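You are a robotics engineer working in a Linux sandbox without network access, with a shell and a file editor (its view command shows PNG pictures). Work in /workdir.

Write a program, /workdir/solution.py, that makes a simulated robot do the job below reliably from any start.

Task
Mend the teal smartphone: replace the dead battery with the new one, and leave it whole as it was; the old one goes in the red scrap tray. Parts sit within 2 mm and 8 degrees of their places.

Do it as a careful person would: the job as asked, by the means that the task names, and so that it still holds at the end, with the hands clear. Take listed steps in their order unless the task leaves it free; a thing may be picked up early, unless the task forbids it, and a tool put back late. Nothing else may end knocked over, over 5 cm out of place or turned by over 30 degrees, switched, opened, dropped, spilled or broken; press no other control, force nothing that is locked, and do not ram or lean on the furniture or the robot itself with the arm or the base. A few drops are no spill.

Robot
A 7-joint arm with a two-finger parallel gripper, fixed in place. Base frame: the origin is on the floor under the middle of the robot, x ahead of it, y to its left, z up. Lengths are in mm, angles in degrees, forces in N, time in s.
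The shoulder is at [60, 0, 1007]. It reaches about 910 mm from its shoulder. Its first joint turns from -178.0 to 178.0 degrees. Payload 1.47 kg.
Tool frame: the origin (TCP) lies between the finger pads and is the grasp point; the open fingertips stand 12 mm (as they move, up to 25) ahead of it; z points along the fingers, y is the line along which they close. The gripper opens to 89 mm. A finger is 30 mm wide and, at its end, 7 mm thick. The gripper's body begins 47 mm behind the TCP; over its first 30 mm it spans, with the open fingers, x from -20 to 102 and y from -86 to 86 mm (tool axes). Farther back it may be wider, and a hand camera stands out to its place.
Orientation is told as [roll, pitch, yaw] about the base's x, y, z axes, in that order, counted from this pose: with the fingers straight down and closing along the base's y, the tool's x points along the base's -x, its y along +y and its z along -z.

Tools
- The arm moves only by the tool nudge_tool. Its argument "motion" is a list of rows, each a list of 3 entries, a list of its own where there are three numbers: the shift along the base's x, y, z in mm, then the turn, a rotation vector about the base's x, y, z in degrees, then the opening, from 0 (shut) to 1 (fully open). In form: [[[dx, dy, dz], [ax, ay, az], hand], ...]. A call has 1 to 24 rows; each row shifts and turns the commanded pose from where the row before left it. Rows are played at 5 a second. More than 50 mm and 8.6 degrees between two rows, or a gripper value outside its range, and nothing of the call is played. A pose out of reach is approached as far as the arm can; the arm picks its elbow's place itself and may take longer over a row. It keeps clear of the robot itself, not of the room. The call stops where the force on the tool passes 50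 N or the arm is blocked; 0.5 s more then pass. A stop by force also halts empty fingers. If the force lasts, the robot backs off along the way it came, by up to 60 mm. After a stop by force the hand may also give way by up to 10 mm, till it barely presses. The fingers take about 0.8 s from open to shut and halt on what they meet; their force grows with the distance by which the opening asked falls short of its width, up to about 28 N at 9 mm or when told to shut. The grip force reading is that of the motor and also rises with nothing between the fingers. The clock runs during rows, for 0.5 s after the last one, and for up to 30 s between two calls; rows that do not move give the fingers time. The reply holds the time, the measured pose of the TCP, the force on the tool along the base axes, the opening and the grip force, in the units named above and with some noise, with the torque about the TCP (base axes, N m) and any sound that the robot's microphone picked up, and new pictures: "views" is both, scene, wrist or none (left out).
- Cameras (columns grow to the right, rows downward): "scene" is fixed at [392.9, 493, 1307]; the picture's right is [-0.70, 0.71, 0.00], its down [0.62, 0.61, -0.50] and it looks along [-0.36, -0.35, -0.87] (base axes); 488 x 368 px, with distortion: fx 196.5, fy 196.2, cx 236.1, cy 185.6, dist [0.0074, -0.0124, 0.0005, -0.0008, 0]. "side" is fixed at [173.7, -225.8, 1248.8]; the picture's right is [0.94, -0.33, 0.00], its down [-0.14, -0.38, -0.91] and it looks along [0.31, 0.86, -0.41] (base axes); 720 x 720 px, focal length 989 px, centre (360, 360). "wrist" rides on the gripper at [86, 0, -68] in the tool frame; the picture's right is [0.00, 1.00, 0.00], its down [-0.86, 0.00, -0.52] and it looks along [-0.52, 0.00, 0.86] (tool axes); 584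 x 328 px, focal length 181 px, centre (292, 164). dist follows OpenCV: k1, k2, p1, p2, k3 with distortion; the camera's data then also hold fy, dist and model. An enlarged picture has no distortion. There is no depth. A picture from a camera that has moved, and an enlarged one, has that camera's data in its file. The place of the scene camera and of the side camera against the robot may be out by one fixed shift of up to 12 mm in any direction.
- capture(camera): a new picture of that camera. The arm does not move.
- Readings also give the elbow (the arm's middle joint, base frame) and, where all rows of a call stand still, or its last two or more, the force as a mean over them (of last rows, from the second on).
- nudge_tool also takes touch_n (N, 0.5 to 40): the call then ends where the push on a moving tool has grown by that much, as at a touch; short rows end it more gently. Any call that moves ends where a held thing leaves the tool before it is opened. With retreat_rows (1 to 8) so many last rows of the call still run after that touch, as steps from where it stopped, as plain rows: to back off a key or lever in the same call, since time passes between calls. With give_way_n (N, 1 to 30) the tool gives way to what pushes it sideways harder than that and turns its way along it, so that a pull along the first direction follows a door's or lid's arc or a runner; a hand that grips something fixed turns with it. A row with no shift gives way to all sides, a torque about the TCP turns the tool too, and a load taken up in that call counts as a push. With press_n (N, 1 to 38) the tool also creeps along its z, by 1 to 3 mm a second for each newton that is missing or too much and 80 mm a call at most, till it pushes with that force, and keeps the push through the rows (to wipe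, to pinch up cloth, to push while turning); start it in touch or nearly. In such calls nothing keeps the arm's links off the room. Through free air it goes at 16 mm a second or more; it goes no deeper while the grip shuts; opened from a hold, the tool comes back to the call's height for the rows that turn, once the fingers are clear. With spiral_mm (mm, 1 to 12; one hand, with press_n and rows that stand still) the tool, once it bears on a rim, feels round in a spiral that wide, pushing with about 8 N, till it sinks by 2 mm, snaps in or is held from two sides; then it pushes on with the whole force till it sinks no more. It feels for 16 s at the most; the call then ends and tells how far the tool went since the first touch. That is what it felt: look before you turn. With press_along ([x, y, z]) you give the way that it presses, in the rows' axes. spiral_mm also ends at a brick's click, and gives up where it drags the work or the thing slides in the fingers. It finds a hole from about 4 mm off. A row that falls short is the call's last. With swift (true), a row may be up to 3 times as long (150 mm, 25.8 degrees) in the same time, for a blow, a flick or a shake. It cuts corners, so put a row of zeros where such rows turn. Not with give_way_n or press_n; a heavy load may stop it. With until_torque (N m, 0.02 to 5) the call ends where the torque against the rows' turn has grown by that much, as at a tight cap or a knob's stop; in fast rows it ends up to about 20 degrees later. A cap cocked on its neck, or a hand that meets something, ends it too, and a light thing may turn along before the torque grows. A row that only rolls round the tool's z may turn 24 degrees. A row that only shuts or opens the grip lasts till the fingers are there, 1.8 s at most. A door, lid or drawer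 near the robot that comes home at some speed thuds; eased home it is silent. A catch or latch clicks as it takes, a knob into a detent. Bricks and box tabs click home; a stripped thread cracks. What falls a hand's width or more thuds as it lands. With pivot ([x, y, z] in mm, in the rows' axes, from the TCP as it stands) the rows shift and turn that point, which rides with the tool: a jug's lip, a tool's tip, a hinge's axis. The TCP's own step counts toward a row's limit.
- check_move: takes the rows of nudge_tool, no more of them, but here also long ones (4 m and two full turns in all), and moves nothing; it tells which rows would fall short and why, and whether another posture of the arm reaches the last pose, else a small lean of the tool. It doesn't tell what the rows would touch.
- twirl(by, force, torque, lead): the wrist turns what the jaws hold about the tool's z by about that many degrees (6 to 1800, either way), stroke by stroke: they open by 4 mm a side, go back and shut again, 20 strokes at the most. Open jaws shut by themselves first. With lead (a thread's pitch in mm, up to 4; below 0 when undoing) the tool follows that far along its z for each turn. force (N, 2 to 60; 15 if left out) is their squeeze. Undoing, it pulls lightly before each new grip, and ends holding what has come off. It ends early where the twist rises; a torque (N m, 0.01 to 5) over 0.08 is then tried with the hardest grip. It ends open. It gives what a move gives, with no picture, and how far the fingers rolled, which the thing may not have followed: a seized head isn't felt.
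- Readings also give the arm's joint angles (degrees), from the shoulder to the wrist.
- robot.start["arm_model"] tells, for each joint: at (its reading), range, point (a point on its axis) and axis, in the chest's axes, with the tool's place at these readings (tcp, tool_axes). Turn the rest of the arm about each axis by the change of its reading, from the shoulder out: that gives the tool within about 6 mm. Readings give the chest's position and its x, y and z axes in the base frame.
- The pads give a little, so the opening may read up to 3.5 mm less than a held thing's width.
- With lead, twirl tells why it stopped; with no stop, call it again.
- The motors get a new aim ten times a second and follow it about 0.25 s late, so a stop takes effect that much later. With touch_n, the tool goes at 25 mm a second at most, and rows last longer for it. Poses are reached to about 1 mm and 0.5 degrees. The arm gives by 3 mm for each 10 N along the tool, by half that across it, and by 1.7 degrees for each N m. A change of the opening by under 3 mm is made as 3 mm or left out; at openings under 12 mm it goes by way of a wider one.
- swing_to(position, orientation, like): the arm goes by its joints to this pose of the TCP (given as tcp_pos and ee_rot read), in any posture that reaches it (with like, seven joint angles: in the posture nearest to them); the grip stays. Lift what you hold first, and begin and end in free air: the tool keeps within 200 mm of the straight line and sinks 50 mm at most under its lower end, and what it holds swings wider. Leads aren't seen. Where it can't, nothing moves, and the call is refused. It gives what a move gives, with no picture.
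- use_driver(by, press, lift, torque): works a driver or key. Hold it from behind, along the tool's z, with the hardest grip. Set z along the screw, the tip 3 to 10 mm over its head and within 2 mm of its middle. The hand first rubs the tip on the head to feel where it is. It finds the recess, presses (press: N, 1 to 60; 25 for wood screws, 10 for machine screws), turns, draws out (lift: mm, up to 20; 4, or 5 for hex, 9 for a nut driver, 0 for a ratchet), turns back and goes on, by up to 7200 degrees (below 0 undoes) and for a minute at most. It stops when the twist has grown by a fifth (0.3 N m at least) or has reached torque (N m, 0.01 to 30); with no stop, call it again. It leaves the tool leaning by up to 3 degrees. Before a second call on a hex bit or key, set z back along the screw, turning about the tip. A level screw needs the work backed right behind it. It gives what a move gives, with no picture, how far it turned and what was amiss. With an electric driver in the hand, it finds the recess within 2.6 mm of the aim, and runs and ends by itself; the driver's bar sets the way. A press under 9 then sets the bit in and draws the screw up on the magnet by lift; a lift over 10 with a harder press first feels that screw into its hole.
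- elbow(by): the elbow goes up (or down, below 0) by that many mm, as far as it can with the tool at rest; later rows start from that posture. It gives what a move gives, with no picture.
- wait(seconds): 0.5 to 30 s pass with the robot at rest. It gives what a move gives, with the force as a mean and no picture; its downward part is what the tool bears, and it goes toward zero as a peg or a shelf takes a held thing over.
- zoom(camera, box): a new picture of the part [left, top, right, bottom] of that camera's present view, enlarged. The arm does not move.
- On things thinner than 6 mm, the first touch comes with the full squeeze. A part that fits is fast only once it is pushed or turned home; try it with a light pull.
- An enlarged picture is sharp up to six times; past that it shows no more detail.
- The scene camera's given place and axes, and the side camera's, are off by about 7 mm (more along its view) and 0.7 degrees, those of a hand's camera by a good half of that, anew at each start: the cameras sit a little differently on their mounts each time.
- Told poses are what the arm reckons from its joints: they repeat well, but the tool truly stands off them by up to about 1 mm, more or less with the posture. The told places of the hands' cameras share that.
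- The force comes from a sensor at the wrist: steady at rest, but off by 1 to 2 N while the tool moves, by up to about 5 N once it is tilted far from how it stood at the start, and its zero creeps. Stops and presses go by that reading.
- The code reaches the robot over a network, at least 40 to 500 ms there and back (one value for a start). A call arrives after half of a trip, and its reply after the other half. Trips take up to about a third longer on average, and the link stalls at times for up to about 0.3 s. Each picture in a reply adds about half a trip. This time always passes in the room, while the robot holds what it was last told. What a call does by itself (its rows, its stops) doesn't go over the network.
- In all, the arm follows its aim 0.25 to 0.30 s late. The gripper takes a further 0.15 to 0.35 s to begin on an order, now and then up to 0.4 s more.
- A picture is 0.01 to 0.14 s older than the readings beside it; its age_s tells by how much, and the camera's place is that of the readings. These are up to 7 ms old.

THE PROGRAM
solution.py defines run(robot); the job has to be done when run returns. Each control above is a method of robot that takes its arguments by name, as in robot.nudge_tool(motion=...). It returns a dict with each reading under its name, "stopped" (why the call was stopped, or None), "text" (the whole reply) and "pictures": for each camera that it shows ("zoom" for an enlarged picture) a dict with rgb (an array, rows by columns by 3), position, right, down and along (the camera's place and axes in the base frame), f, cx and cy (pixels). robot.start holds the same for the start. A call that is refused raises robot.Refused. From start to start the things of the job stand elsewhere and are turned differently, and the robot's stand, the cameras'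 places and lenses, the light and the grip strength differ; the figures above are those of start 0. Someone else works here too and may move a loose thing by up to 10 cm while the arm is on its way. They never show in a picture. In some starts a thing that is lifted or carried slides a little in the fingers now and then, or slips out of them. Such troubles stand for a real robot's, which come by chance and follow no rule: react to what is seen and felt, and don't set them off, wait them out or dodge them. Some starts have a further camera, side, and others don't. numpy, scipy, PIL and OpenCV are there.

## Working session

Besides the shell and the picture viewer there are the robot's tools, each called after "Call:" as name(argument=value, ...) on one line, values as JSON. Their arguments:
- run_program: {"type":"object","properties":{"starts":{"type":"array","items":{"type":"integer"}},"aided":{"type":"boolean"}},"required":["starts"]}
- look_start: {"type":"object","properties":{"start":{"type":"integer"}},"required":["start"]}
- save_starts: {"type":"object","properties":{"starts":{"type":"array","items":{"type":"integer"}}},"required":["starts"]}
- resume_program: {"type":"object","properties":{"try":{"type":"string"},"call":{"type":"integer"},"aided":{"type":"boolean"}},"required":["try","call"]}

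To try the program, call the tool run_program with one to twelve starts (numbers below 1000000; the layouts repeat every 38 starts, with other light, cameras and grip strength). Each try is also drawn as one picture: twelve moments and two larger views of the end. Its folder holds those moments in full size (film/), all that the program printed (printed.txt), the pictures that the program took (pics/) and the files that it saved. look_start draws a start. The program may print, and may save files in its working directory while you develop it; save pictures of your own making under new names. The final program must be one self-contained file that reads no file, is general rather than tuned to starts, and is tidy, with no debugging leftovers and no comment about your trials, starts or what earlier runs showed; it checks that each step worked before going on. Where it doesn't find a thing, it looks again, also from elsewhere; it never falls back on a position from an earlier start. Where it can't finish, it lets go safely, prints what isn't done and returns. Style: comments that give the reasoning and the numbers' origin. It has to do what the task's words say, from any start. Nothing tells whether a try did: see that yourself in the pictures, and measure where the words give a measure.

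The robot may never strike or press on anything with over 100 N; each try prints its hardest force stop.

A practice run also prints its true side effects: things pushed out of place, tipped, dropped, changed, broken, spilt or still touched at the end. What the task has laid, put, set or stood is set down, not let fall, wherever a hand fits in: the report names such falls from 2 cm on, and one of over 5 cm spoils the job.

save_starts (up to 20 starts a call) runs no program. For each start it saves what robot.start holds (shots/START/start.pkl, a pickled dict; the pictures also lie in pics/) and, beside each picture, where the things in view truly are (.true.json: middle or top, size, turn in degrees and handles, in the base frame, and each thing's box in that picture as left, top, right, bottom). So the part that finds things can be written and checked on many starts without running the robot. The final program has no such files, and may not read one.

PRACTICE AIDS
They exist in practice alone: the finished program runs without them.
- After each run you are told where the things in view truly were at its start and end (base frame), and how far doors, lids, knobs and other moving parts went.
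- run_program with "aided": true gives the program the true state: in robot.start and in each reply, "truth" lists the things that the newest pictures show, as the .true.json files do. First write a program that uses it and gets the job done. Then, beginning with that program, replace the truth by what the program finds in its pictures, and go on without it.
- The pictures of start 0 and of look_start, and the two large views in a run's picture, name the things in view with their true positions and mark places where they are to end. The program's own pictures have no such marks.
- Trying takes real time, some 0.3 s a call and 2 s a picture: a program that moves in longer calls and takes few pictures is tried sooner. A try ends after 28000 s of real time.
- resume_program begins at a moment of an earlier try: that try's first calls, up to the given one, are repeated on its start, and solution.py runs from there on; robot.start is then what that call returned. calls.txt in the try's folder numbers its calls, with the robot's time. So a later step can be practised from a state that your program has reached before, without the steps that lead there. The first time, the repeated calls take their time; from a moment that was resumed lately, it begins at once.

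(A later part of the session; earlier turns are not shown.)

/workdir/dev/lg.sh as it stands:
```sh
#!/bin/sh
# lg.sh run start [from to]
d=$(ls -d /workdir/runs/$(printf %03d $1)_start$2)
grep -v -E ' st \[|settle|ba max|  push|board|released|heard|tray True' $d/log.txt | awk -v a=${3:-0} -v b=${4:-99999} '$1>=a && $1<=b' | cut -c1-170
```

Call:
run_program(starts=[59,2,5,11,14,22,25,26], aided=true)

```text
start 59: the program ran to its end; ended at 4723 s after 1329 calls; force stops 0; side effects: none; picture: runs/045_start59/film.png
truly, at the start (base frame, mm): new battery middle [349.0, 377.0, 754.0], turned 37.0 degrees; smartphone cover middle [424.0, 580.0, 775.0], turned 45.0 degrees; red scrap tray top [305.0, 527.0, 744.0], turned 135.0 degrees; battery rest middle [353.0, 371.0, 746.0], turned 37.0 degrees; scrap tray middle [305.0, 527.0, 752.0], turned 135.0 degrees
truly, at the end (base frame, mm): new battery middle [349.0, 377.0, 754.0], turned 37.0 degrees; coil plate middle [260.0, 428.0, 743.0], turned -44.0 degrees; connector bracket middle [374.0, 543.0, 746.0], turned 136.0 degrees; smartphone cover middle [428.0, 442.0, 744.0], turned 45.0 degrees; dead battery middle [428.0, 576.0, 773.0], turned 44.0 degrees; red scrap tray top [305.0, 527.0, 744.0], turned 135.0 degrees; scrap tray middle [305.0, 527.0, 752.0], turned 135.0 degrees; battery rest middle [353.0, 371.0, 746.0], turned 37.0 degrees; smartphone leaflet middle [264.0, 805.0, 873.0], turned 48.0 degrees; polishing cloth middle [652.0, 831.0, 758.0], its own corners [[708.0, 819.0, 741.0], [695.0, 898.0, 751.0], [525.0, 826.0, 741.0], [667.0, 770.0, 741.0]], 24% lying open
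it slipped out of the fingers | [drop -31 31 3] | the fingers do not get down beside it | something is in the fingers' way | the fingers do not get down beside it | something is in the fingers' way | it is not to be seen | the fingers do not close on it | Not done: take out the connector bracket; put the dead battery in the scrap tray; fit the new battery; refit the connector bracket; refit the coil plate; refit the cover; see that the dead battery is still in the tray cpu 2017

start 2: the program ran to its end; ended at 295 s after 180 calls; force stops 0; side effects: none; picture: runs/045_start2/film.png
truly, at the start (base frame, mm): new battery middle [277.0, 384.0, 754.0], turned 78.0 degrees; smartphone cover middle [318.0, 545.0, 775.0], turned 45.0 degrees; red scrap tray top [166.0, 477.0, 744.0], turned 45.0 degrees; door lever middle [-307.0, 502.0, 1021.0], turned to -0.0 degrees (shut 0.0, open 40.0); scrap tray middle [166.0, 477.0, 752.0], turned 45.0 degrees; door middle [-511.0, 298.0, 999.0], turned to 0.0 degrees (shut 0.0, open 100.0)
truly, at the end (base frame, mm): new battery middle [277.0, 384.0, 754.0], turned 78.0 degrees; coil plate middle [366.0, 633.0, 743.0], turned -45.0 degrees; connector bracket middle [185.0, 362.0, 742.0], turned -165.0 degrees; smartphone cover middle [462.0, 559.0, 744.0], turned 45.0 degrees; dead battery middle [322.0, 541.0, 773.0], turned 45.0 degrees; red scrap tray top [166.0, 477.0, 744.0], turned 45.0 degrees; battery rest middle [284.0, 383.0, 746.0], turned 78.0 degrees; scrap tray middle [166.0, 477.0, 752.0], turned 45.0 degrees; smartphone leaflet middle [175.0, 771.0, 873.0], turned 41.0 degrees
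truly, parts that move: door lever turns from 0 (shut) to 40 (open) degrees: -0 at the start, -0 to -0 on the way, -0 at the end; door turns from 0 (shut) to 100 (open) degrees: 0 at the start, 0 to 0 on the way, 0 at the end
[drop -31 28 -30] cpu 54

start 5: the program ran to its end; ended at 2649 s after 871 calls; force stops 0; side effects: none; picture: runs/045_start5/film.png
truly, at the start (base frame, mm): new battery middle [317.0, 319.0, 754.0], turned 59.0 degrees; smartphone cover middle [353.0, 509.0, 775.0], turned 45.0 degrees; red scrap tray top [201.0, 442.0, 744.0], turned 45.0 degrees; scrap tray middle [201.0, 442.0, 752.0], turned 45.0 degrees; battery rest middle [323.0, 316.0, 746.0], turned 59.0 degrees; smartphone leaflet middle [198.0, 722.0, 873.0], turned 49.0 degrees
truly, at the end (base frame, mm): new battery middle [317.0, 319.0, 754.0], turned 59.0 degrees; coil plate middle [419.0, 597.0, 743.0], turned 45.0 degrees; connector bracket middle [400.0, 556.0, 749.0], turned -152.0 degrees; smartphone cover middle [498.0, 523.0, 744.0], turned 45.0 degrees; dead battery middle [357.0, 506.0, 773.0], turned 45.0 degrees; red scrap tray top [201.0, 442.0, 744.0], turned 45.0 degrees; battery rest middle [323.0, 316.0, 746.0], turned 59.0 degrees; scrap tray middle [201.0, 442.0, 752.0], turned 45.0 degrees; smartphone leaflet middle [198.0, 722.0, 873.0], turned 49.0 degrees
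truly, parts that move: door lever turns from 0 (shut) to 40 (open) degrees: -0 at the start, -0 to -0 on the way, -0 at the end
[drop 34 12 -14] | the arm does not reach that far | the fingers do not get down beside it | the fingers do not close on it cpu 1166

start 11: the program ran to its end; ended at 313 s after 186 calls; force stops 0; side effects: none; picture: runs/045_start11/film.png
truly, at the start (base frame, mm): new battery middle [335.0, 300.0, 754.0], turned 45.0 degrees; smartphone cover middle [353.0, 438.0, 775.0], turned 45.0 degrees; red scrap tray top [201.0, 371.0, 744.0], turned 45.0 degrees; battery rest middle [339.0, 295.0, 746.0], turned 45.0 degrees
truly, at the end (base frame, mm): new battery middle [335.0, 300.0, 754.0], turned 45.0 degrees; coil plate middle [422.0, 524.0, 743.0], turned 45.0 degrees; connector bracket middle [252.0, 270.0, 742.0], turned 135.0 degrees; smartphone cover middle [501.0, 450.0, 744.0], turned 45.0 degrees; dead battery middle [357.0, 435.0, 773.0], turned 45.0 degrees; red scrap tray top [201.0, 371.0, 744.0], turned 45.0 degrees; battery rest middle [339.0, 295.0, 746.0], turned 45.0 degrees; scrap tray middle [201.0, 371.0, 752.0], turned 45.0 degrees; smartphone leaflet middle [152.0, 578.0, 873.0], turned 49.0 degrees
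[drop -31 -3 -34] cpu 55

start 14: the program ran to its end; ended at 277 s after 177 calls; force stops 0; side effects: none; picture: runs/045_start14/film.png
truly, at the start (base frame, mm): new battery middle [431.0, 366.0, 754.0], turned 66.0 degrees; smartphone cover middle [424.0, 509.0, 775.0], turned 45.0 degrees; red scrap tray top [272.0, 442.0, 744.0], turned 45.0 degrees; scrap tray middle [272.0, 442.0, 752.0], turned 45.0 degrees; battery rest middle [437.0, 363.0, 746.0], turned 66.0 degrees; smartphone leaflet middle [229.0, 671.0, 873.0], turned 49.0 degrees; door lever middle [-200.0, 467.0, 1021.0], turned to -0.0 degrees (shut 0.0, open 40.0)
truly, at the end (base frame, mm): new battery middle [431.0, 366.0, 754.0], turned 66.0 degrees; coil plate middle [557.0, 462.0, 743.0], turned 60.0 degrees; connector bracket middle [378.0, 430.0, 742.0], turned 60.0 degrees; smartphone cover middle [348.0, 297.0, 744.0], turned 45.0 degrees; dead battery middle [428.0, 505.0, 773.0], turned 45.0 degrees; red scrap tray top [272.0, 442.0, 744.0], turned 45.0 degrees; battery rest middle [437.0, 363.0, 746.0], turned 66.0 degrees; scrap tray middle [272.0, 442.0, 752.0], turned 45.0 degrees; smartphone leaflet middle [229.0, 671.0, 873.0], turned 49.0 degrees
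truly, parts that move: door lever turns from 0 (shut) to 40 (open) degrees: -0 at the start, -0 to -0 on the way, -0 at the end
[drop -30 18 28] cpu 56

start 22: the program ran to its end; ended at 406 s after 213 calls; force stops 0; side effects: none; picture: runs/045_start22/film.png
truly, at the start (base frame, mm): new battery middle [353.0, 307.0, 754.0], turned 46.0 degrees; smartphone cover middle [389.0, 474.0, 775.0], turned 45.0 degrees; red scrap tray top [237.0, 407.0, 744.0], turned 45.0 degrees; battery rest middle [358.0, 302.0, 746.0], turned 46.0 degrees
truly, at the end (base frame, mm): new battery middle [353.0, 307.0, 754.0], turned 46.0 degrees; coil plate middle [480.0, 631.0, 743.0], turned 43.0 degrees; connector bracket middle [512.0, 401.0, 742.0], turned 43.0 degrees; smartphone cover middle [536.0, 486.0, 744.0], turned 45.0 degrees; dead battery middle [393.0, 470.0, 773.0], turned 45.0 degrees; red scrap tray top [237.0, 407.0, 744.0], turned 45.0 degrees; battery rest middle [358.0, 302.0, 746.0], turned 46.0 degrees; scrap tray middle [237.0, 407.0, 752.0], turned 45.0 degrees; polishing cloth middle [617.0, 725.0, 758.0], its own corners [[673.0, 713.0, 741.0], [660.0, 792.0, 751.0], [490.0, 720.0, 741.0], [632.0, 664.0, 741.0]], 24% lying open; smartphone leaflet middle [229.0, 708.0, 873.0], turned 44.0 degrees
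[drop 10 -4 -23] | the fingers do not close on it cpu 74

start 25: the program ran to its end; ended at 4151 s after 1239 calls; force stops 0; side effects: none; picture: runs/045_start25/film.png
truly, at the start (base frame, mm): new battery middle [239.0, 408.0, 754.0], turned 31.0 degrees; smartphone cover middle [318.0, 615.0, 775.0], turned 45.0 degrees; red scrap tray top [196.0, 574.0, 744.0], turned -33.0 degrees; battery rest middle [242.0, 402.0, 746.0], turned 31.0 degrees; scrap tray middle [196.0, 574.0, 752.0], turned -33.0 degrees
truly, at the end (base frame, mm): new battery middle [239.0, 408.0, 754.0], turned 31.0 degrees; coil plate middle [451.0, 567.0, 743.0], turned 60.0 degrees; connector bracket middle [277.0, 609.0, 764.0], turned 34.0 degrees; smartphone cover middle [323.0, 474.0, 744.0], turned 45.0 degrees; dead battery middle [322.0, 611.0, 773.0], turned 45.0 degrees; red scrap tray top [196.0, 574.0, 744.0], turned -33.0 degrees; scrap tray middle [196.0, 574.0, 752.0], turned -33.0 degrees; battery rest middle [242.0, 402.0, 746.0], turned 31.0 degrees; smartphone leaflet middle [180.0, 847.0, 873.0], turned 50.0 degrees; polishing cloth middle [546.0, 866.0, 758.0], its own corners [[602.0, 854.0, 741.0], [589.0, 933.0, 751.0], [419.0, 861.0, 741.0], [561.0, 805.0, 741.0]], 24% lying open
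truly, parts that move: door lever turns from 0 (shut) to 40 (open) degrees: -0 at the start, -0 to -0 on the way, -0 at the end
[drop -34 29 17] | the arm was stopped on its way | something is in the fingers' way | it is out of reach | something is in the fingers' way | it is out of reach | something is in the fingers' way | the fingers do not get down beside it | Not done: take out the connector bracket; put the dead battery in the scrap tray; fit the new battery; refit the connector bracket; refit the coil plate; refit the cover; see that the dead battery is still in the tray cpu 1862

start 26: the program ran to its end; ended at 271 s after 171 calls; force stops 0; side effects: none; picture: runs/045_start26/film.png
truly, at the start (base frame, mm): new battery middle [463.0, 385.0, 754.0], turned 40.0 degrees; smartphone cover middle [495.0, 509.0, 775.0], turned 45.0 degrees; red scrap tray top [343.0, 442.0, 744.0], turned 45.0 degrees; door lever middle [-130.0, 467.0, 1021.0], turned to -0.0 degrees (shut 0.0, open 40.0); smartphone leaflet middle [329.0, 700.0, 873.0], turned 48.0 degrees; scrap tray middle [343.0, 442.0, 752.0], turned 45.0 degrees; battery rest middle [467.0, 380.0, 746.0], turned 40.0 degrees
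truly, at the end (base frame, mm): new battery middle [463.0, 385.0, 754.0], turned 40.0 degrees; coil plate middle [566.0, 387.0, 743.0], turned -30.0 degrees; connector bracket middle [629.0, 458.0, 742.0], turned -166.0 degrees; smartphone cover middle [422.0, 294.0, 744.0], turned 45.0 degrees; dead battery middle [499.0, 505.0, 773.0], turned 45.0 degrees; red scrap tray top [343.0, 442.0, 744.0], turned 45.0 degrees; battery rest middle [467.0, 380.0, 746.0], turned 40.0 degrees; scrap tray middle [343.0, 442.0, 752.0], turned 45.0 degrees; polishing cloth middle [723.0, 760.0, 758.0], its own corners [[779.0, 748.0, 741.0], [766.0, 827.0, 751.0], [596.0, 755.0, 741.0], [738.0, 699.0, 741.0]], 24% lying open; smartphone leaflet middle [329.0, 700.0, 873.0], turned 48.0 degrees
truly, parts that move: door lever turns from 0 (shut) to 40 (open) degrees: -0 at the start, -0 to -0 on the way, -0 at the end
[drop 30 26 -16] cpu 54
```

```bash
cd /workdir && ls -d runs/04[5-9]* | tr '\n' ' '; echo; for s in 59 5 25; do echo "=== $s"; sh dev/lg.sh 45 $s | awk '/DROP/{f=1} f' | grep -v -E "none at|q0\.[0-5][0-9] m" | cut -c1-150 | head -34; done
```

```text
runs/045_start11 runs/045_start14 runs/045_start2 runs/045_start22 runs/045_start25 runs/045_start26 runs/045_start5 runs/045_start59 
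=== 59
   289 #155 DROP [-30.  30.   9.   0.  -0.   3.]
   295 #158 >> Setback (take out the connector bracket): it slipped out of the fingers
   516 #216 sight connector bracket [-23.8 -15.2  -0.8  60.9  44.3  85.8] q0.64 m0.49  n 245 T[-64, 19, -34] y91 t90
  1052 #347 measure connector bracket [-22.8 -15.8  -3.2  60.3  44.8  84.9] q0.68 n 2 T[-64, 19, -34] y91 t90
  1052 #348 HOLD connector bracket turn 180 [-18.  60.] cost 5.5 slope 13
  1072 #358 >> Setback (take out the connector bracket): the fingers do not get down beside it
  1778 #537 measure connector bracket [-22.9  -0.6 -14.3  58.6  46.2  83.8] q0.61 n 2 T[-64, 19, -34] y91 t90
  1778 #538 HOLD connector bracket turn 180 [-18.  60.] cost 5.5 slope 11
  1796 #546 >> Setback (take out the connector bracket): something is in the fingers' way
  2289 #678 sight connector bracket [-23.2 -15.    1.5  61.8  46.3  84.3] q0.63 m0.51  n 388 T[-64, 19, -34] y91 t90
  2520 #740 measure connector bracket [-23.1 -13.9   1.5  61.8  46.3  84.4] q0.66 n 2 T[-64, 19, -34] y91 t90
  2520 #741 HOLD connector bracket turn 180 [-18.  60.] cost 5.5 slope 14
  2547 #757 >> Setback (take out the connector bracket): the fingers do not get down beside it
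  2924 #861 sight connector bracket [-23.7  -9.9 -15.5 -58.7 -47.1  83.3] q0.63 m0.51  n 385 T[-64, 19, -34] y91 t90
  3170 #924 measure connector bracket [-22.7 -11.2 -13.1 -58.5 -47.4  82.8] q0.45 n 2 T[-64, 19, -34] y91 t90
  3170 #925 HOLD connector bracket turn 180 [ 11. -45.] cost 5.2 slope 24
  3187 #932 >> Setback (take out the connector bracket): something is in the fingers' way
  3224 #948 sight connector bracket [-23.7 -21.4 -16.8  60.3  51.1  81.1] q0.63 m0.52  n 254 T[-64, 19, -34] y91 t90
  3864 #1103measure connector bracket [-23.4 -20.3 -17.4  60.4  51.   81.2] q0.34 n 2 T[-64, 19, -34] y91 t90
  3864 #1104HOLD connector bracket turn 180 [-18.  60.] cost 5.5 slope 13
  3882 #1112>> Setback (take out the connector bracket): something is in the fingers' way
  4562 #1272>> Setback (take out the connector bracket): it is not to be seen
  4668 #1302sight connector bracket [-65.1  19.6 -24.1  28.2  35.1  84.3] q0.72 m0.56  n 223 T[-64, 19, -34] y91 t90
  4686 #1308measure connector bracket [-64.8  18.9 -24.3  28.2  35.1  84.4] q0.76 n 2 T[-64, 19, -34] y91 t90
  4686 #1309HOLD connector bracket turn 180 [-2. 45.] cost 5.2 slope 6
  4714 #1325straddle [-0.08  0.14 -0.73  0.06  0.2   0.03] F [ 1.  -0.1 -0.1]
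  4716 #1326  shut 37 37.2 [ 0.99 -0.1  -0.04]
  4718 #1327  shut 0 0.0 [0.16 0.34 3.23]
  4721 #1328  shut 45.0 44.3 [ 1.19 -0.11  0.78]
  4721 #1328>> Setback (take out the connector bracket): the fingers do not close on it
  4721 #1328>> Not done: take out the connector bracket; put the dead battery in the scrap tray; fit the new battery; refit the connector bracket; ref
  4723 #1329>> Done: stand clear
=== 5
   139 #111 DROP [ 35.  12.  10.   0.  -0. -13.]
   145 #114 >> Setback (take out the connector bracket): it slipped out of the fingers
   218 #142 sight connector bracket [ 24.   -8.5  -6.6 -48.2 -29.   95.8] q0.63 m0.49  n 186 T[66, 0, -30] y163 t90
   249 #151 sight connector bracket [ 67.4   1.6 -27.1  70.3 -31.9   6.1] q0.67 m0.53  n 208 T[66, 0, -30] y163 t90
   596 #248 REACH out of reach, approached as far as the arm can: row 1 (row 1: the arm can't take that pose from this posture; short by 0.0 mm and 8.
   596 #248 >> Setback (take out the connector bracket): the arm does not reach that far
   676 #282 sight connector bracket [ 65.2  -0.9 -22.8  77.3 -10.3 -16.9] q0.61 m0.56 DOWN n 205 T[66, 0, -30] y163 t90
   839 #331 sight connector bracket [-152.9 -132.1  -36.1  -15.8   33.7   10.7] q0.60 m0.50  n 350 T[66, 0, -30] y163 t90
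  1066 #388 sight connector bracket [-123.9 -132.1  -35.     0.    -0.   103.6] q0.61 m0.54 DOWN n 472 T[66, 0, -30] y163 t90
  1644 #545 measure connector bracket [ 61.8   0.3 -22.   77.4  -9.8 -17.5] q0.32 n 2 T[66, 0, -30] y163 t90
  1644 #546 HOLD connector bracket turn 180 [-18.  60.] cost 5.5 slope 18
  1665 #558 >> Setback (take out the connector bracket): the fingers do not get down beside it
  1701 #574 sight connector bracket [ 65.8   2.4 -24.3  78.4  -5.9 -20.8] q0.66 m0.53  n 200 T[66, 0, -30] y163 t90
  1878 #619 sight connector bracket [-22.6 -12.8  -4.8 -54.6 -53.7  78. ] q0.70 m0.52  n 523 T[66, 0, -30] y163 t90
  1897 #625 measure connector bracket [-23.9 -13.6  -8.1  53.2 -54.7 -76.9] q0.39 n 2 T[66, 0, -30] y163 t90
  1897 #626 HOLD connector bracket turn 0 [  9. -45.] cost 5.0 slope 25
  1916 #640 straddle [ 0.26  0.87  1.57  0.01 -0.04 -0.03] F [ 1.7 -0.2 -0.5]
  1918 #641   shut 37 36.8 [ 1.53 -0.78 -0.5 ]
  1919 #642   shut 0 0.0 [ 1.33 -0.89 -0.45]
  1921 #643   shut 45.0 45.6 [ 1.36 -0.58 -0.55]
  1921 #643 >> Setback (take out the connector bracket): the fingers do not close on it
  2110 #705 sight connector bracket [-123.9 -132.2  -35.1    0.    -0.   103.6] q0.66 m0.57 DOWN n 476 T[66, 0, -30] y163 t90
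  2155 #718 sight connector bracket [-123.8 -132.3  -35.9    0.    -0.   103.5] q0.64 m0.57 DOWN n 506 T[66, 0, -30] y163 t90
  2190 #729 sight connector bracket [-154.  -132.5  -37.   -17.6   38.1   10.2] q0.60 m0.52 DOWN n 347 T[66, 0, -30] y163 t90
  2647 #869 measure connector bracket [-123.3 -132.3  -34.5   -0.     0.   -76.1] q0.50 n 2 T[66, 0, -30] y163 t90
  2647 #870 >> Done: take out the connector bracket
  2649 #871 >> Done: stand clear
=== 25
   166 #123 DROP [-34.  29.  10.  -0.   0.  17.]
   172 #126 >> Setback (take out the connector bracket): it slipped out of the fingers
   385 #191 STOP stopped in row 18: the arm was blocked (arm near the robot's body); the commanded pose is now the measured one
   385 #191 >> Setback (take out the connector bracket): the arm was stopped on its way
  1285 #430 measure connector bracket [-234.4  -94.6  -33.1   47.1   -4.    86.7] q0.58 n 2 T[-34, 25, -15] y-11 t54
  1285 #431 HOLD connector bracket turn 270 [21. 15.] cost 4.8 slope 55
  1309 #444 >> Setback (take out the connector bracket): something is in the fingers' way
  1436 #485 sight connector bracket [ 23.5 -10.6 -17.5  79.7  82.8  57.1] q0.67 m0.53  n 282 T[-34, 25, -15] y-11 t54
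  2126 #662 measure connector bracket [ 23.  -11.8 -19.2  79.2  83.1  56.7] q0.37 n 2 T[-34, 25, -15] y-11 t54
  2126 #663 >> Setback (take out the connector bracket): it is out of reach
  2152 #676 sight connector bracket [ 23.1 -15.3  -3.6 -45.  -52.5  75.9] q0.70 m0.55  n 291 T[-34, 25, -15] y-11 t54
  2165 #679 measure connector bracket [ 23.  -14.6  -3.6 -42.9 -53.6  72.5] q0.18 n 2 T[-34, 25, -15] y-11 t54
  2165 #680 HOLD connector bracket turn 180 [ 11. -45.] cost 5.2 slope 19
  2181 #688 >> Setback (take out the connector bracket): something is in the fingers' way
  2209 #703 sight connector bracket [ 22.1 -15.3 -12.3  54.1  62.5  72.1] q0.65 m0.52  n 291 T[-34, 25, -15] y-11 t54
  2959 #913 sight connector bracket [-183.2 -121.   -16.9    6.5    9.1   74.8] q0.60 m0.50 DOWN n 602 T[-34, 25, -15] y-11 t54
  3163 #967 measure connector bracket [ 23.8 -22.  -18.3  52.5  63.3  70.1] q0.39 n 2 T[-34, 25, -15] y-11 t54
  3163 #968 >> Setback (take out the connector bracket): it is out of reach
  3191 #982 sight connector bracket [ 21.9 -11.2 -13.1 -46.8 -49.5  78.7] q0.63 m0.51  n 283 T[-34, 25, -15] y-11 t54
  3564 #1079sight connector bracket [  9.4  49.3   1.9 -12.1  46.5  -7.5] q0.62 m0.48  n 278 T[-34, 25, -15] y-11 t54
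  4069 #1199measure connector bracket [ 22.3 -11.  -12.2 -47.2 -49.2  79.5] q0.37 n 2 T[-34, 25, -15] y-11 t54
  4069 #1200HOLD connector bracket turn 180 [ 11. -45.] cost 5.2 slope 17
  4085 #1208>> Setback (take out the connector bracket): something is in the fingers' way
  4117 #1223sight connector bracket [ 22.8 -14.1  -4.4 -47.4 -49.   79.4] q0.69 m0.55  n 260 T[-34, 25, -15] y-11 t54
  4130 #1226measure connector bracket [ 23.4 -14.2  -3.3 -47.7 -48.8  79.9] q0.37 n 2 T[-34, 25, -15] y-11 t54
  4130 #1227HOLD connector bracket turn 180 [ 11. -45.] cost 5.2 slope 17
  4149 #1238>> Setback (take out the connector bracket): the fingers do not get down beside it
  4149 #1238>> Not done: take out the connector bracket; put the dead battery in the scrap tray; fit the new battery; refit the connector bracket; ref
  4151 #1239>> Done: stand clear
```

```bash
cd /workdir && ls && wc -l src/*.py && diff -ru src_v4 src | head -500
```

```text
__pycache__
dev
pics
runs
shots
solution.py
src
src_v1
src_v2
src_v3
src_v4
start0
   91 src/10_geom.py
  195 src/20_parts.py
  218 src/30_vision.py
  226 src/40_arm.py
   66 src/45_holds.py
  727 src/50_job.py
 1523 total
diff -ru src_v4/20_parts.py src/20_parts.py
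--- src_v4/20_parts.py	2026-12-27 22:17:18.768935060 +0000
+++ src/20_parts.py	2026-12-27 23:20:47.893929179 +0000
@@ -16,6 +16,7 @@
     "red": (2, 11, 0.35, 1, 0),
     "grey": (0, 180, 0, 0.14, 0),
     "steel": (0, 180, 0, 0.16, 78),     # the dark grey plastics mostly read less
+    "tinted": (70, 90, 0.13, 0.42, 55),     # steel that mirrors the red tray or the green mat
 }
 
 # For finding edges exactly: mixes of R, G and B that are higher inside a shape than outside.
@@ -59,7 +60,7 @@
     outline: np.ndarray         # edges that show whichever side is up
     patches: list               # colour, x, y, width, length, weight: its rough look from above
     marks: tuple = ()           # edges that show only with its face up
-    back: dict = None           # the fields that differ when it lies face down
+    guises: tuple = ()          # the fields that differ when it lies face down, or otherwise
     period: int = 360           # it looks the same when turned by this
     tab: float = 0              # how far a tab stands out at its end
     seat: tuple = (0, 0, 0)     # its origin in the phone's frame
@@ -75,8 +76,8 @@
 
     @cached_property
     def looks(self):
-        """The thing face up and face down; in the latter its back is taken for its top."""
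-        return self, replace(self, **self.back)
+        """The thing face up, face down (its back is then taken for its top), and so on."""
+        return self, *(replace(self, **guise) for guise in self.guises)
 
     def corners(self, margin=0.0):
         """Of the box around it, tab included."""
@@ -109,6 +110,14 @@
     return np.vstack([plate[plate[:, 4] != 0], feet, feet[steps]])
 
 
+def bracket_aslant():
+    """Leaning on the phone, the bracket mirrors the mat or the tray. It then stands out only
+    by its brightness, against the dark fixture along both of its sides."""
+    sides = [(colour, 0, y, 30, 14, -0.5) for colour in ("tinted", "red") for y in (-13, 13)]
+    return dict(outline=rectangle((0, 0, 0), 35.7, 11.95, LIGHT, corner=1),
+                patches=[("tinted", 0, 0, 36, 12, 1), *sides])
+
+
 # The phone's frame is that of its seated cover. The cover passes the phone's edge end first:
 # should it slip there, it is least likely to roll over. Push fits need up to 30 N.
 COVER = Thing(
@@ -118,7 +127,7 @@
      ("teal", -15, 47.7, 12, 12, -0.2), ("teal", 15, -47.7, 12, 12, 0.2)],
     marks=(circle((-15.1, 47.66, 0.15), 6.63, METAL), circle((-15.1, 47.66, 0.15), 4.89, DARK),
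            circle((-3.06, 47.68, 0), 2.12, METAL)),
-    back=dict(patches=plain("teal", 59, 124), marks=(), period=180),
+    guises=[dict(patches=plain("teal", 59, 124), marks=(), period=180)],
     gate=((0, -140, 0), 0), depth=6.5, room=15, snap=36)
 
 # The closed phone from afar: the cover, with mat around it.
@@ -130,7 +139,7 @@
     [("orange", 0, 0, 34, 34, 1.6), ("orange", 0, 0, 13, 13, -0.5),
      ("orange", 0, 0, 60, 60, -0.9), ("mat", 0, 0, 48, 50, -1)],
     marks=(circle((0, 0, 0), 20.05, RED), circle((0, 0, 0), 8.84, np.negative(RED))),
-    back=dict(patches=plain("grey", 48, 50), marks=()),
+    guises=[dict(patches=plain("grey", 48, 50), marks=())],
     period=180, seat=(0, -12.6, -1.9), depth=4.8, room=8)
 
 # Upright fingers (30 mm wide) would stand on the battery and the camera module. Leaned by
@@ -140,7 +149,7 @@
     "connector bracket", (36, 12, 4.5),
     rectangle((0, 0, 0), 35.7, 11.95, METAL, corner=1),
     [("steel", 0, 0, 36, 12, 1.5), ("steel", 0, 0, 50, 26, -1.5)],
-    back=dict(outline=bracket_back()),
+    guises=[dict(outline=bracket_back()), bracket_aslant()],
     period=180, seat=(0, 26.5, -1.8), gate=((0, 0, 0), -90),
     depth=3.4, lean=30, room=1.2, snap=26)
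 
@@ -152,8 +161,8 @@
     [TAB_ON_FACE, ("red", 0, -9.55, 30, 12, 0.7), ("red", 0, 0, 42, 58, -0.5),
      ("grey", 0, 0, 42, 58, 0.45), ("grey", 0, -9.55, 30, 12, -0.3), ("blue", 0, 0, 42, 58, -1)],
     marks=(battery_tab(1), rectangle((0, -9.55, 0), 30.6, 12.1, RED, corner=1)),
-    back=dict(patches=[*plain("grey", 42, 58), TAB_ON_BACK, ("blue", 0, 0, 42, 58, -1)],
-              marks=(battery_tab(-1),)),
+    guises=[dict(patches=[*plain("grey", 42, 58), TAB_ON_BACK, ("blue", 0, 0, 42, 58, -1)],
+                 marks=(battery_tab(-1),))],
     tab=13.2, seat=(0, -12.6, -3.6), depth=3.3, room=3.5)
 
 NEW_BATTERY = replace(
@@ -161,7 +170,7 @@
     outline=rectangle((0, 0, 0), 42, 58, COOL, wall=4.6, fillet=0.75, corner=2),
     patches=[TAB_ON_FACE, ("blue", 0, 0, 42, 58, 1.7), ("blue", 0, 0, 62, 78, -1.4)],
     marks=(battery_tab(1), rectangle((0, -15.75, 0), 26.85, 10.8, RED, corner=1)),
-    back=dict(patches=[*plain("blue", 42, 58), TAB_ON_BACK], marks=(battery_tab(-1),)))
+    guises=[dict(patches=[*plain("blue", 42, 58), TAB_ON_BACK], marks=(battery_tab(-1),))])
 
 TRAY = Thing(
     "scrap tray", (120, 110, 25),
diff -ru src_v4/30_vision.py src/30_vision.py
--- src_v4/30_vision.py	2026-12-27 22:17:18.768468827 +0000
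+++ src/30_vision.py	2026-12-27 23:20:47.895316950 +0000
@@ -55,6 +55,15 @@
                 for name, (middle, spread, low, high, least) in COLOURS.items()}
 
 
+def differs(before, now, points):
+    """Which points of a grid differ between two views from one place, by more than a shift
+    of one cell and 15 grey levels (over three times the grain) can explain."""
+    (a, in_a), (b, in_b) = before.sample(points), now.sample(points)
+    beyond = [np.maximum(p - cv2.dilate(q, None), cv2.erode(q, None) - p)
+              for p, q in ((a, b), (b, a))]
+    return (np.max(beyond, axis=(0, 3)) > 15) & in_a & in_b
+
+
 def grid(T, radius, cell):
     """Points on the square of that half width around a frame's origin, in its plane."""
     s = np.arange(-math.ceil(radius / cell), math.ceil(radius / cell) + 1) * cell
@@ -182,7 +191,9 @@
     found, heights = [], floor + np.array([0, 12, 24, 35])
     for look in part.looks:
         flats = search(view, look, centre, radius, heights + part.size[2], 1)[:3]
-        slants = search(view, look, centre, radius, heights[1:], 1, SLANTS)[:12]
+        # The second, narrow search keeps look-alikes farther out from taking all the places.
+        slants = [T for within, count in ((radius, 12), (15, 5))
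+                  for T in search(view, look, centre, within, heights[1:], 1, SLANTS)[:count]]
         guesses = chain(product(flats, [LYING]), product(flats + slants, [ANYHOW]))
         for (guess, spread), turn in product(guesses, range(0, look.period, 90)):
             T, share = fit(view, look.edges, guess @ spin(turn), spread, 6)
diff -ru src_v4/40_arm.py src/40_arm.py
--- src_v4/40_arm.py	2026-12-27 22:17:18.768584332 +0000
+++ src/40_arm.py	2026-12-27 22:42:12.859568100 +0000
@@ -7,8 +7,10 @@
 FINGER_HALF_WIDTH = 15
 FINGER_PLAY = 4.5           # between each open finger and the part: over twice what a pose is off
 SHOULDER = (60, 0, 0)       # from the chest, by the data sheet
-WRIST = 290                 # from the TCP back to the wrist
-REACH = 715                 # of the wrist from the shoulder; the arm is stretched at 722 mm
+FARTHEST = 910              # of the TCP from the shoulder, by the data sheet
+WRIST = 247                 # by the arm's model, the wrist is this far behind the TCP
+WRIST_OFFSET = 76           # and this far beside the tool's axis
+REACH = 640                 # of the wrist from the shoulder; the arm is stretched at 649 mm
 SLIDING_FORCE = 6           # twice what a part without clips needs to slide into its seat
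 STILL = (np.zeros(3), np.zeros(3))
 
@@ -33,7 +35,7 @@
              *product(side + np.array([0, 7, 14]), (-15, 0, 15),
                       tip + np.array([12, 16, 20, 25, 32, 40])),
              (side + 48, 0, 55), (50, -22, 45), (50, 32, 45), (18, -58, 80), (15, 102, 65),
-             *product([50], (-50, 50), (200, WRIST))]
+             *product([50], (-50, 50), (200, 290))]
     return np.vstack([right, np.multiply(right, (-1, 1, 1))])
 
 
@@ -93,10 +95,10 @@
         """About the angle of the last joint with the hand at a pose."""
         return wrap(self.bearing(hand) - yaw_of(hand) - 90)
 
-    def overreach(self, hand):
-        """How much nearer the hand has to come for its wrist to be within reach."""
-        wrist = apply(hand, WRIST * UP)
-        return self.distance(wrist) - math.sqrt(REACH ** 2 - (wrist[2] - self.shoulder[2]) ** 2)
+    def overreach(self, hand, shifts=0):
+        """How far the wrist is beyond its reach with the hand at a pose, or at shifts of it."""
+        x, y, z = np.moveaxis(apply(inv(hand), self.shoulder - shifts), -1, 0)
+        return np.hypot(np.hypot(x, y) - WRIST_OFFSET, z - WRIST) - REACH
 
     def reaches(self, hand):
         """The wrist cannot lean the hand outward by over 40 degrees, and past a slope of 62
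diff -ru src_v4/45_holds.py src/45_holds.py
--- src_v4/45_holds.py	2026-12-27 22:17:18.768824757 +0000
+++ src/45_holds.py	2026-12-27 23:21:28.099881510 +0000
@@ -4,6 +4,7 @@
 # --------------------------------------------------------------------------
 
 FINGER_ROOM = 13    # beside a part: a finger's play and its thickness
+SECOND_PICK = 4     # what it counts against a hold that the part has to be taken again
 TIP_LEAN = 60       # a face-down part is taken with the hand leaned this far one way,
 TIP_TURN = 110      # and put down 20 degrees past upright, with the hand leaned the other way
 
@@ -13,7 +14,7 @@
     hand: np.ndarray    # in the part's frame
     width: float        # between the jaws
     turn: int = 0       # of the jaws' line against the part's x
-    cost: float = 0     # 0 for the usual hold; the others need a second pick, which counts 4
+    cost: float = 0     # 0 for the usual hold; the others need a second pick
 
 
 def hold_on(part, turn, lean, along):
@@ -28,7 +29,7 @@
     lowest = apply(leaned, (0, -FINGER_HALF_WIDTH * np.sign(lean), -finger_reach(width)))
     hand = level((0, middle, 0), turn) @ shifted(leaned, (0, offset, -part.depth) - lowest)
     usual = (turn, lean, along) == (0, part.lean, 0)
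-    return Hold(hand, width, turn, 0 if usual else 4 + abs(lean) / 60 + abs(along) / 2)
+    return Hold(hand, width, turn, 0 if usual else SECOND_PICK + abs(lean) / 60 + abs(along) / 2)
 
 
 def unlike(hand, other):
@@ -50,7 +51,7 @@
 def tipping_holds(part):
     """Holds at either end, by which a part can be stood on its other end. They save a pick."""
     turns = (180, 0) if part.size[1] > part.size[0] else (90, 270)
-    return [replace(hold_on(part, turn, TIP_LEAN, -1), cost=-4) for turn in turns]
+    return [replace(hold_on(part, turn, TIP_LEAN, -1), cost=-SECOND_PICK) for turn in turns]
 
 
 def tipped(part, hold):
diff -ru src_v4/50_job.py src/50_job.py
--- src_v4/50_job.py	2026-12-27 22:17:18.768431711 +0000
+++ src/50_job.py	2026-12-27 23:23:11.263209147 +0000
@@ -24,6 +24,8 @@
         self.arm = Arm(robot)
         self.phone = None       # the phone's frame
         self.tray = None
+        self.views = []         # of the last survey
+        self.views_before = []  # and of the one before the last pick
         self.green = None       # a map of where the mat was seen bare
         self.off_mat = None     # and of what lies beyond its border
         self.places = {}        # where each part's upper side was last known to be
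@@ -214,21 +216,40 @@
         return max((borne_out(seen, other) for seen, other in pairs), key=merit, default=None)
 
     def may_lie_at(self, part, T):
-        """Rules out the leaflet's drawings, and what is under the mat's level or beyond the
-        hand's longest reach. The clamps' jaws and the bench's white edge look like the bracket."""
-        x, y, _ = apply(inv(self.phone), T[:3, 3])
-        if part is BRACKET and (abs(x) < 12 and 55 < abs(y) < 85 or self.off_mat[self.cell(x, y)]):
+        """Rules out the leaflet's drawings, and what is out of reach, under the mat's level or
+        in the air. The clamps' jaws and the bench's white edge look like the bracket."""
+        middle = T[:3, 3]
+        x, y, _ = apply(inv(self.phone), middle)
+        on_clamp = abs(x) < 12 and 55 < abs(y) < 85
+        if part is BRACKET and (on_clamp or self.off_mat[self.cell(middle)]):
             return False
-        near = self.arm.distance(T[:3, 3]) < REACH + 240
-        return near and y < LEAFLET + 20 and T[2, 3] > self.mat
+        around = grid(flat(T), max(part.size) / 2 + 5, 4).reshape(-1, 3)
+        highest = self.ground(around, CLUTTER).max() + 12       # another part adds 8 mm at most
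+        return (self.mat < middle[2] and apply(T, part.corners())[:, 2].min() < highest
+                and y < LEAFLET + 20 and self.arm.distance(middle) < FARTHEST)
+
+    def changes(self, part):
+        """The three places of about a part's size that have changed most since the last pick.
+        Only at a thing's true height do all lookouts agree on it, so the votes are squared."""
+        layers = np.array([self.map_points() + z * UP for z in range(4, 45, 8)])
+        votes = np.mean([[differs(before, now, points) for points in layers]
+                         for before, now in zip(self.views_before, self.views)], axis=0)
+        blur = math.sqrt(part.size[0] * part.size[1]) / 3 / MAP_CELL
+        score = ndimage.gaussian_filter(votes ** 2 * ~self.off_mat, (0, blur, blur))
+        for _ in range(3):
+            point = layers[np.unravel_index(score.argmax(), score.shape)]
+            yield level(point, yaw_of(self.phone))
+            score[np.linalg.norm((layers - point)[..., :2], axis=-1) < max(part.size) / 2] = 0
 
     def candidates(self, part):
-        """Places to try: where it last was, then whatever looks like it from there and
-        from each lookout."""
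+        """Places to try: where it last was, where something has changed, then whatever looks
+        like it from where the hand is and from each lookout."""
         views = (self.look_out(k) for k in range(len(LOOKOUTS)))
         if part in self.places:
             yield self.places[part]
             views = chain([self.arm.wide_view()], views)
+            if self.views_before:
+                yield from (T for T in self.changes(part) if self.may_lie_at(part, T))
         heights = self.mat + part.size[2] + np.array([0, 16, 32])       # mat to open phone
         for view in views:
             for look in part.looks:
@@ -239,7 +260,7 @@
         """The first clear sighting of a part; failing that, the best of all."""
         tried, found = [], []
         for guess in self.candidates(part):
-            if all(math.dist(guess[:2, 3], T[:2, 3]) > 20 for T in tried):
+            if all(math.dist(guess[:2, 3], T[:2, 3]) > 15 for T in tried):
                 tried.append(guess)
                 if seen := self.sight(part, guess):
                     if seen.share > 0.68:
@@ -261,9 +282,9 @@
                 T = T @ spin(180)
             if self.on_mat(part, T):
                 T = at_height(flat(T), self.mat + part.size[2])
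+                self.arm.fallen.discard(part)
             T, _ = best([(T, 0.5), self.measure(part, look, T)])
-            (self.face_down.discard if look is part else self.face_down.add)(part)
-            self.arm.fallen.discard(part)
+            (self.face_down.add if look is part.looks[1] else self.face_down.discard)(part)
         self.places[part] = T
         return T
 
@@ -306,11 +327,10 @@
     def map_points(self):
         return grid(at_height(self.phone, self.mat), MAP_RADIUS, MAP_CELL)
 
-    @staticmethod
-    def cell(x, y):
-        """The map's index for a point in the phone's frame."""
-        inside = np.clip([y, x], -MAP_RADIUS, MAP_RADIUS)
-        return tuple(np.round((inside + MAP_RADIUS) / MAP_CELL).astype(int))
+    def cell(self, points):
+        """The map's index for these points."""
+        x, y, _ = np.clip(apply(inv(self.phone), points).T, -MAP_RADIUS, MAP_RADIUS) + MAP_RADIUS
+        return tuple(np.round(np.array([y, x]) / MAP_CELL).astype(int))
 
     def bare_mat(self, view):
         return ndimage.median_filter(view.colour_maps(self.map_points())["mat"], 3) > 0
@@ -318,14 +338,14 @@
     def survey(self):
         """Maps the mat: what one view finds hidden behind a thing, another shows.
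         True if the tray was seen too."""
-        views = [self.look_out(k) for k in range(3)]
-        self.green = np.any([self.bare_mat(view) for view in views], axis=0)
+        self.views = [self.look_out(k) for k in range(3)]
+        self.green = np.any([self.bare_mat(view) for view in self.views], axis=0)
         # The floor may look green too; the mat is the green that adjoins the fixture.
         labels, _ = ndimage.label(self.green | self.area(self.phone, *np.add(FIXTURE[0][:2], 30)))
-        mat = np.uint8(labels == labels[self.cell(0, 0)])
+        mat = np.uint8(labels == labels[self.cell(self.phone[:3, 3])])
         whole = cv2.fillConvexPoly(0 * mat, cv2.convexHull(cv2.findNonZero(mat)), 1)
         self.off_mat = ~ndimage.binary_erosion(whole, iterations=2)
-        return any(self.see_tray(view) for view in views)
+        return any(self.see_tray(view) for view in self.views)
 
     def area(self, T, width, length):
         """The map's cells under a rectangle around a frame's origin."""
@@ -335,21 +355,26 @@
         """How far these points lie outside the tray's outline; below 0 if inside."""
         return (abs(apply(inv(self.tray), points)[:, :2]) - np.divide(TRAY.size[:2], 2)).max(1)
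 
+    def ground(self, points, loose):
+        """How high the tray, the fixture and the leaflet stand under these points.
+        Elsewhere there are loose things of the given heights."""
+        x, y, _ = apply(inv(self.phone), points).T
+        height = np.zeros(len(points)) + loose
+        if self.tray is not None:
+            outside = self.outside_tray(points)         # its walls are under 5 mm thick
+            height = np.select([outside < -5, outside < 1], [TRAY_FLOOR, TRAY.size[2]], height)
+        for w, l, h in FIXTURE:
+            height[(abs(x) < w / 2 + 0.5) & (abs(y) < l / 2 + 0.5)] = h
+        return self.mat + np.maximum(height, (y - LEAFLET) / 0.7)
+
     def clash(self, hand, width, bare):
         """How badly the open hand would meet things at a pose: 0 if not at all, about 4
         with a fingertip's corner on something, 30 with a whole fingertip."""
         if not self.arm.reaches(hand):
             return math.inf
         points = apply(hand, hand_points(width + 2 * FINGER_PLAY))
-        x, y, _ = apply(inv(self.phone), points).T
-        ground = np.where(bare[self.cell(x, y)], 0, CLUTTER)
-        if self.tray is not None:
-            outside = self.outside_tray(points)         # its walls are under 5 mm thick
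-            ground = np.select([outside < -5, outside < 1], [TRAY_FLOOR, TRAY.size[2]], ground)
-        for w, l, h in FIXTURE:
-            ground[(abs(x) < w / 2 + 0.5) & (abs(y) < l / 2 + 0.5)] = h
-        ground = np.maximum(ground, (y - LEAFLET) / 0.7)
-        depth = np.maximum(self.mat + ground - points[:, 2], 0)
+        ground = self.ground(points, CLUTTER * ~bare[self.cell(points)])
+        depth = np.maximum(ground - points[:, 2], 0)
         return min(depth.max(), 3) + np.sum(depth ** 2) / 50
 
     def choose_hold(self, part):
@@ -368,7 +393,10 @@
             way = slope_of(hand) / 45 + abs(self.arm.last_joint(hand) - self.arm.joints[6]) / 200
             return hold.cost + self.clash(hand, hold.width, bare) + askew + again + way
 
-        hold = min(all_holds(part) + tipping_holds(part) * upset, key=cost)
+        holds = all_holds(part)
+        if part in self.arm.fallen:     # its pose is too unsure for any hold to be the usual one
+            holds = [replace(hold, cost=hold.cost or SECOND_PICK) for hold in holds]
+        hold = min(holds + tipping_holds(part) * upset, key=cost)
         if math.isinf(cost(hold)):
             raise Setback("it is out of reach")
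         return hold
@@ -397,8 +425,7 @@
             fits = signal.fftconvolve(~free, shape, "same")[::2, ::2] < 0.5
             heading = yaw_of(self.phone) + yaw
             for hold in holds:
-                wrists = points + apply(spin(heading) @ hold.hand, WRIST * UP)
-                fits &= self.arm.distance(wrists) < REACH - 12
+                fits &= self.arm.overreach(spin(heading) @ hold.hand, points) < -12
             cost = way + abs(wrap(heading - yaw_of(near))) / 3
             found += zip(cost[fits], points[fits] + h * UP, repeat(heading))
         return (level(point, heading) for _, point, heading in sorted(found, key=lambda f: f[0]))
@@ -468,6 +495,7 @@
         """Picks up a part that has just been located."""
         arm, T, hold = self.arm, self.places[part], self.choose_hold(part)
         self.failed.append(T @ hold.hand)
+        self.views_before = self.views
         self.straddle(part, hold, T @ hold.hand)
         width = self.pinch(part, hold)
         T = T @ pose((0, (hold.width - width) / 2, 0))      # the jaws have centred it
@@ -477,6 +505,7 @@
             arm.set_gap(hold.width + 2 * FINGER_PLAY)
             raise Setback("it does not come away")
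         self.failed = []
+        arm.fallen.discard(part)
         if self.on_mat(part, T):        # where it lay, and its shadow of 4 mm, is free now
             w, l, _ = part.size
             self.green |= self.area(T @ pose((0, part.tab / 2, 0)), w + 8, l + part.tab + 8)
@@ -534,7 +563,7 @@
             self.carry(part, self.gate(part))
         self.set_down(part, spot @ at_release)
         self.places[part] = spot
-        if tipping:
+        if self.hold.cost:              # it has to be seen afresh which side is up
             arm.fallen.add(part)
         if not self.on_mat(part, self.locate(part)):
             raise Setback("it does not lie flat on the mat")
```

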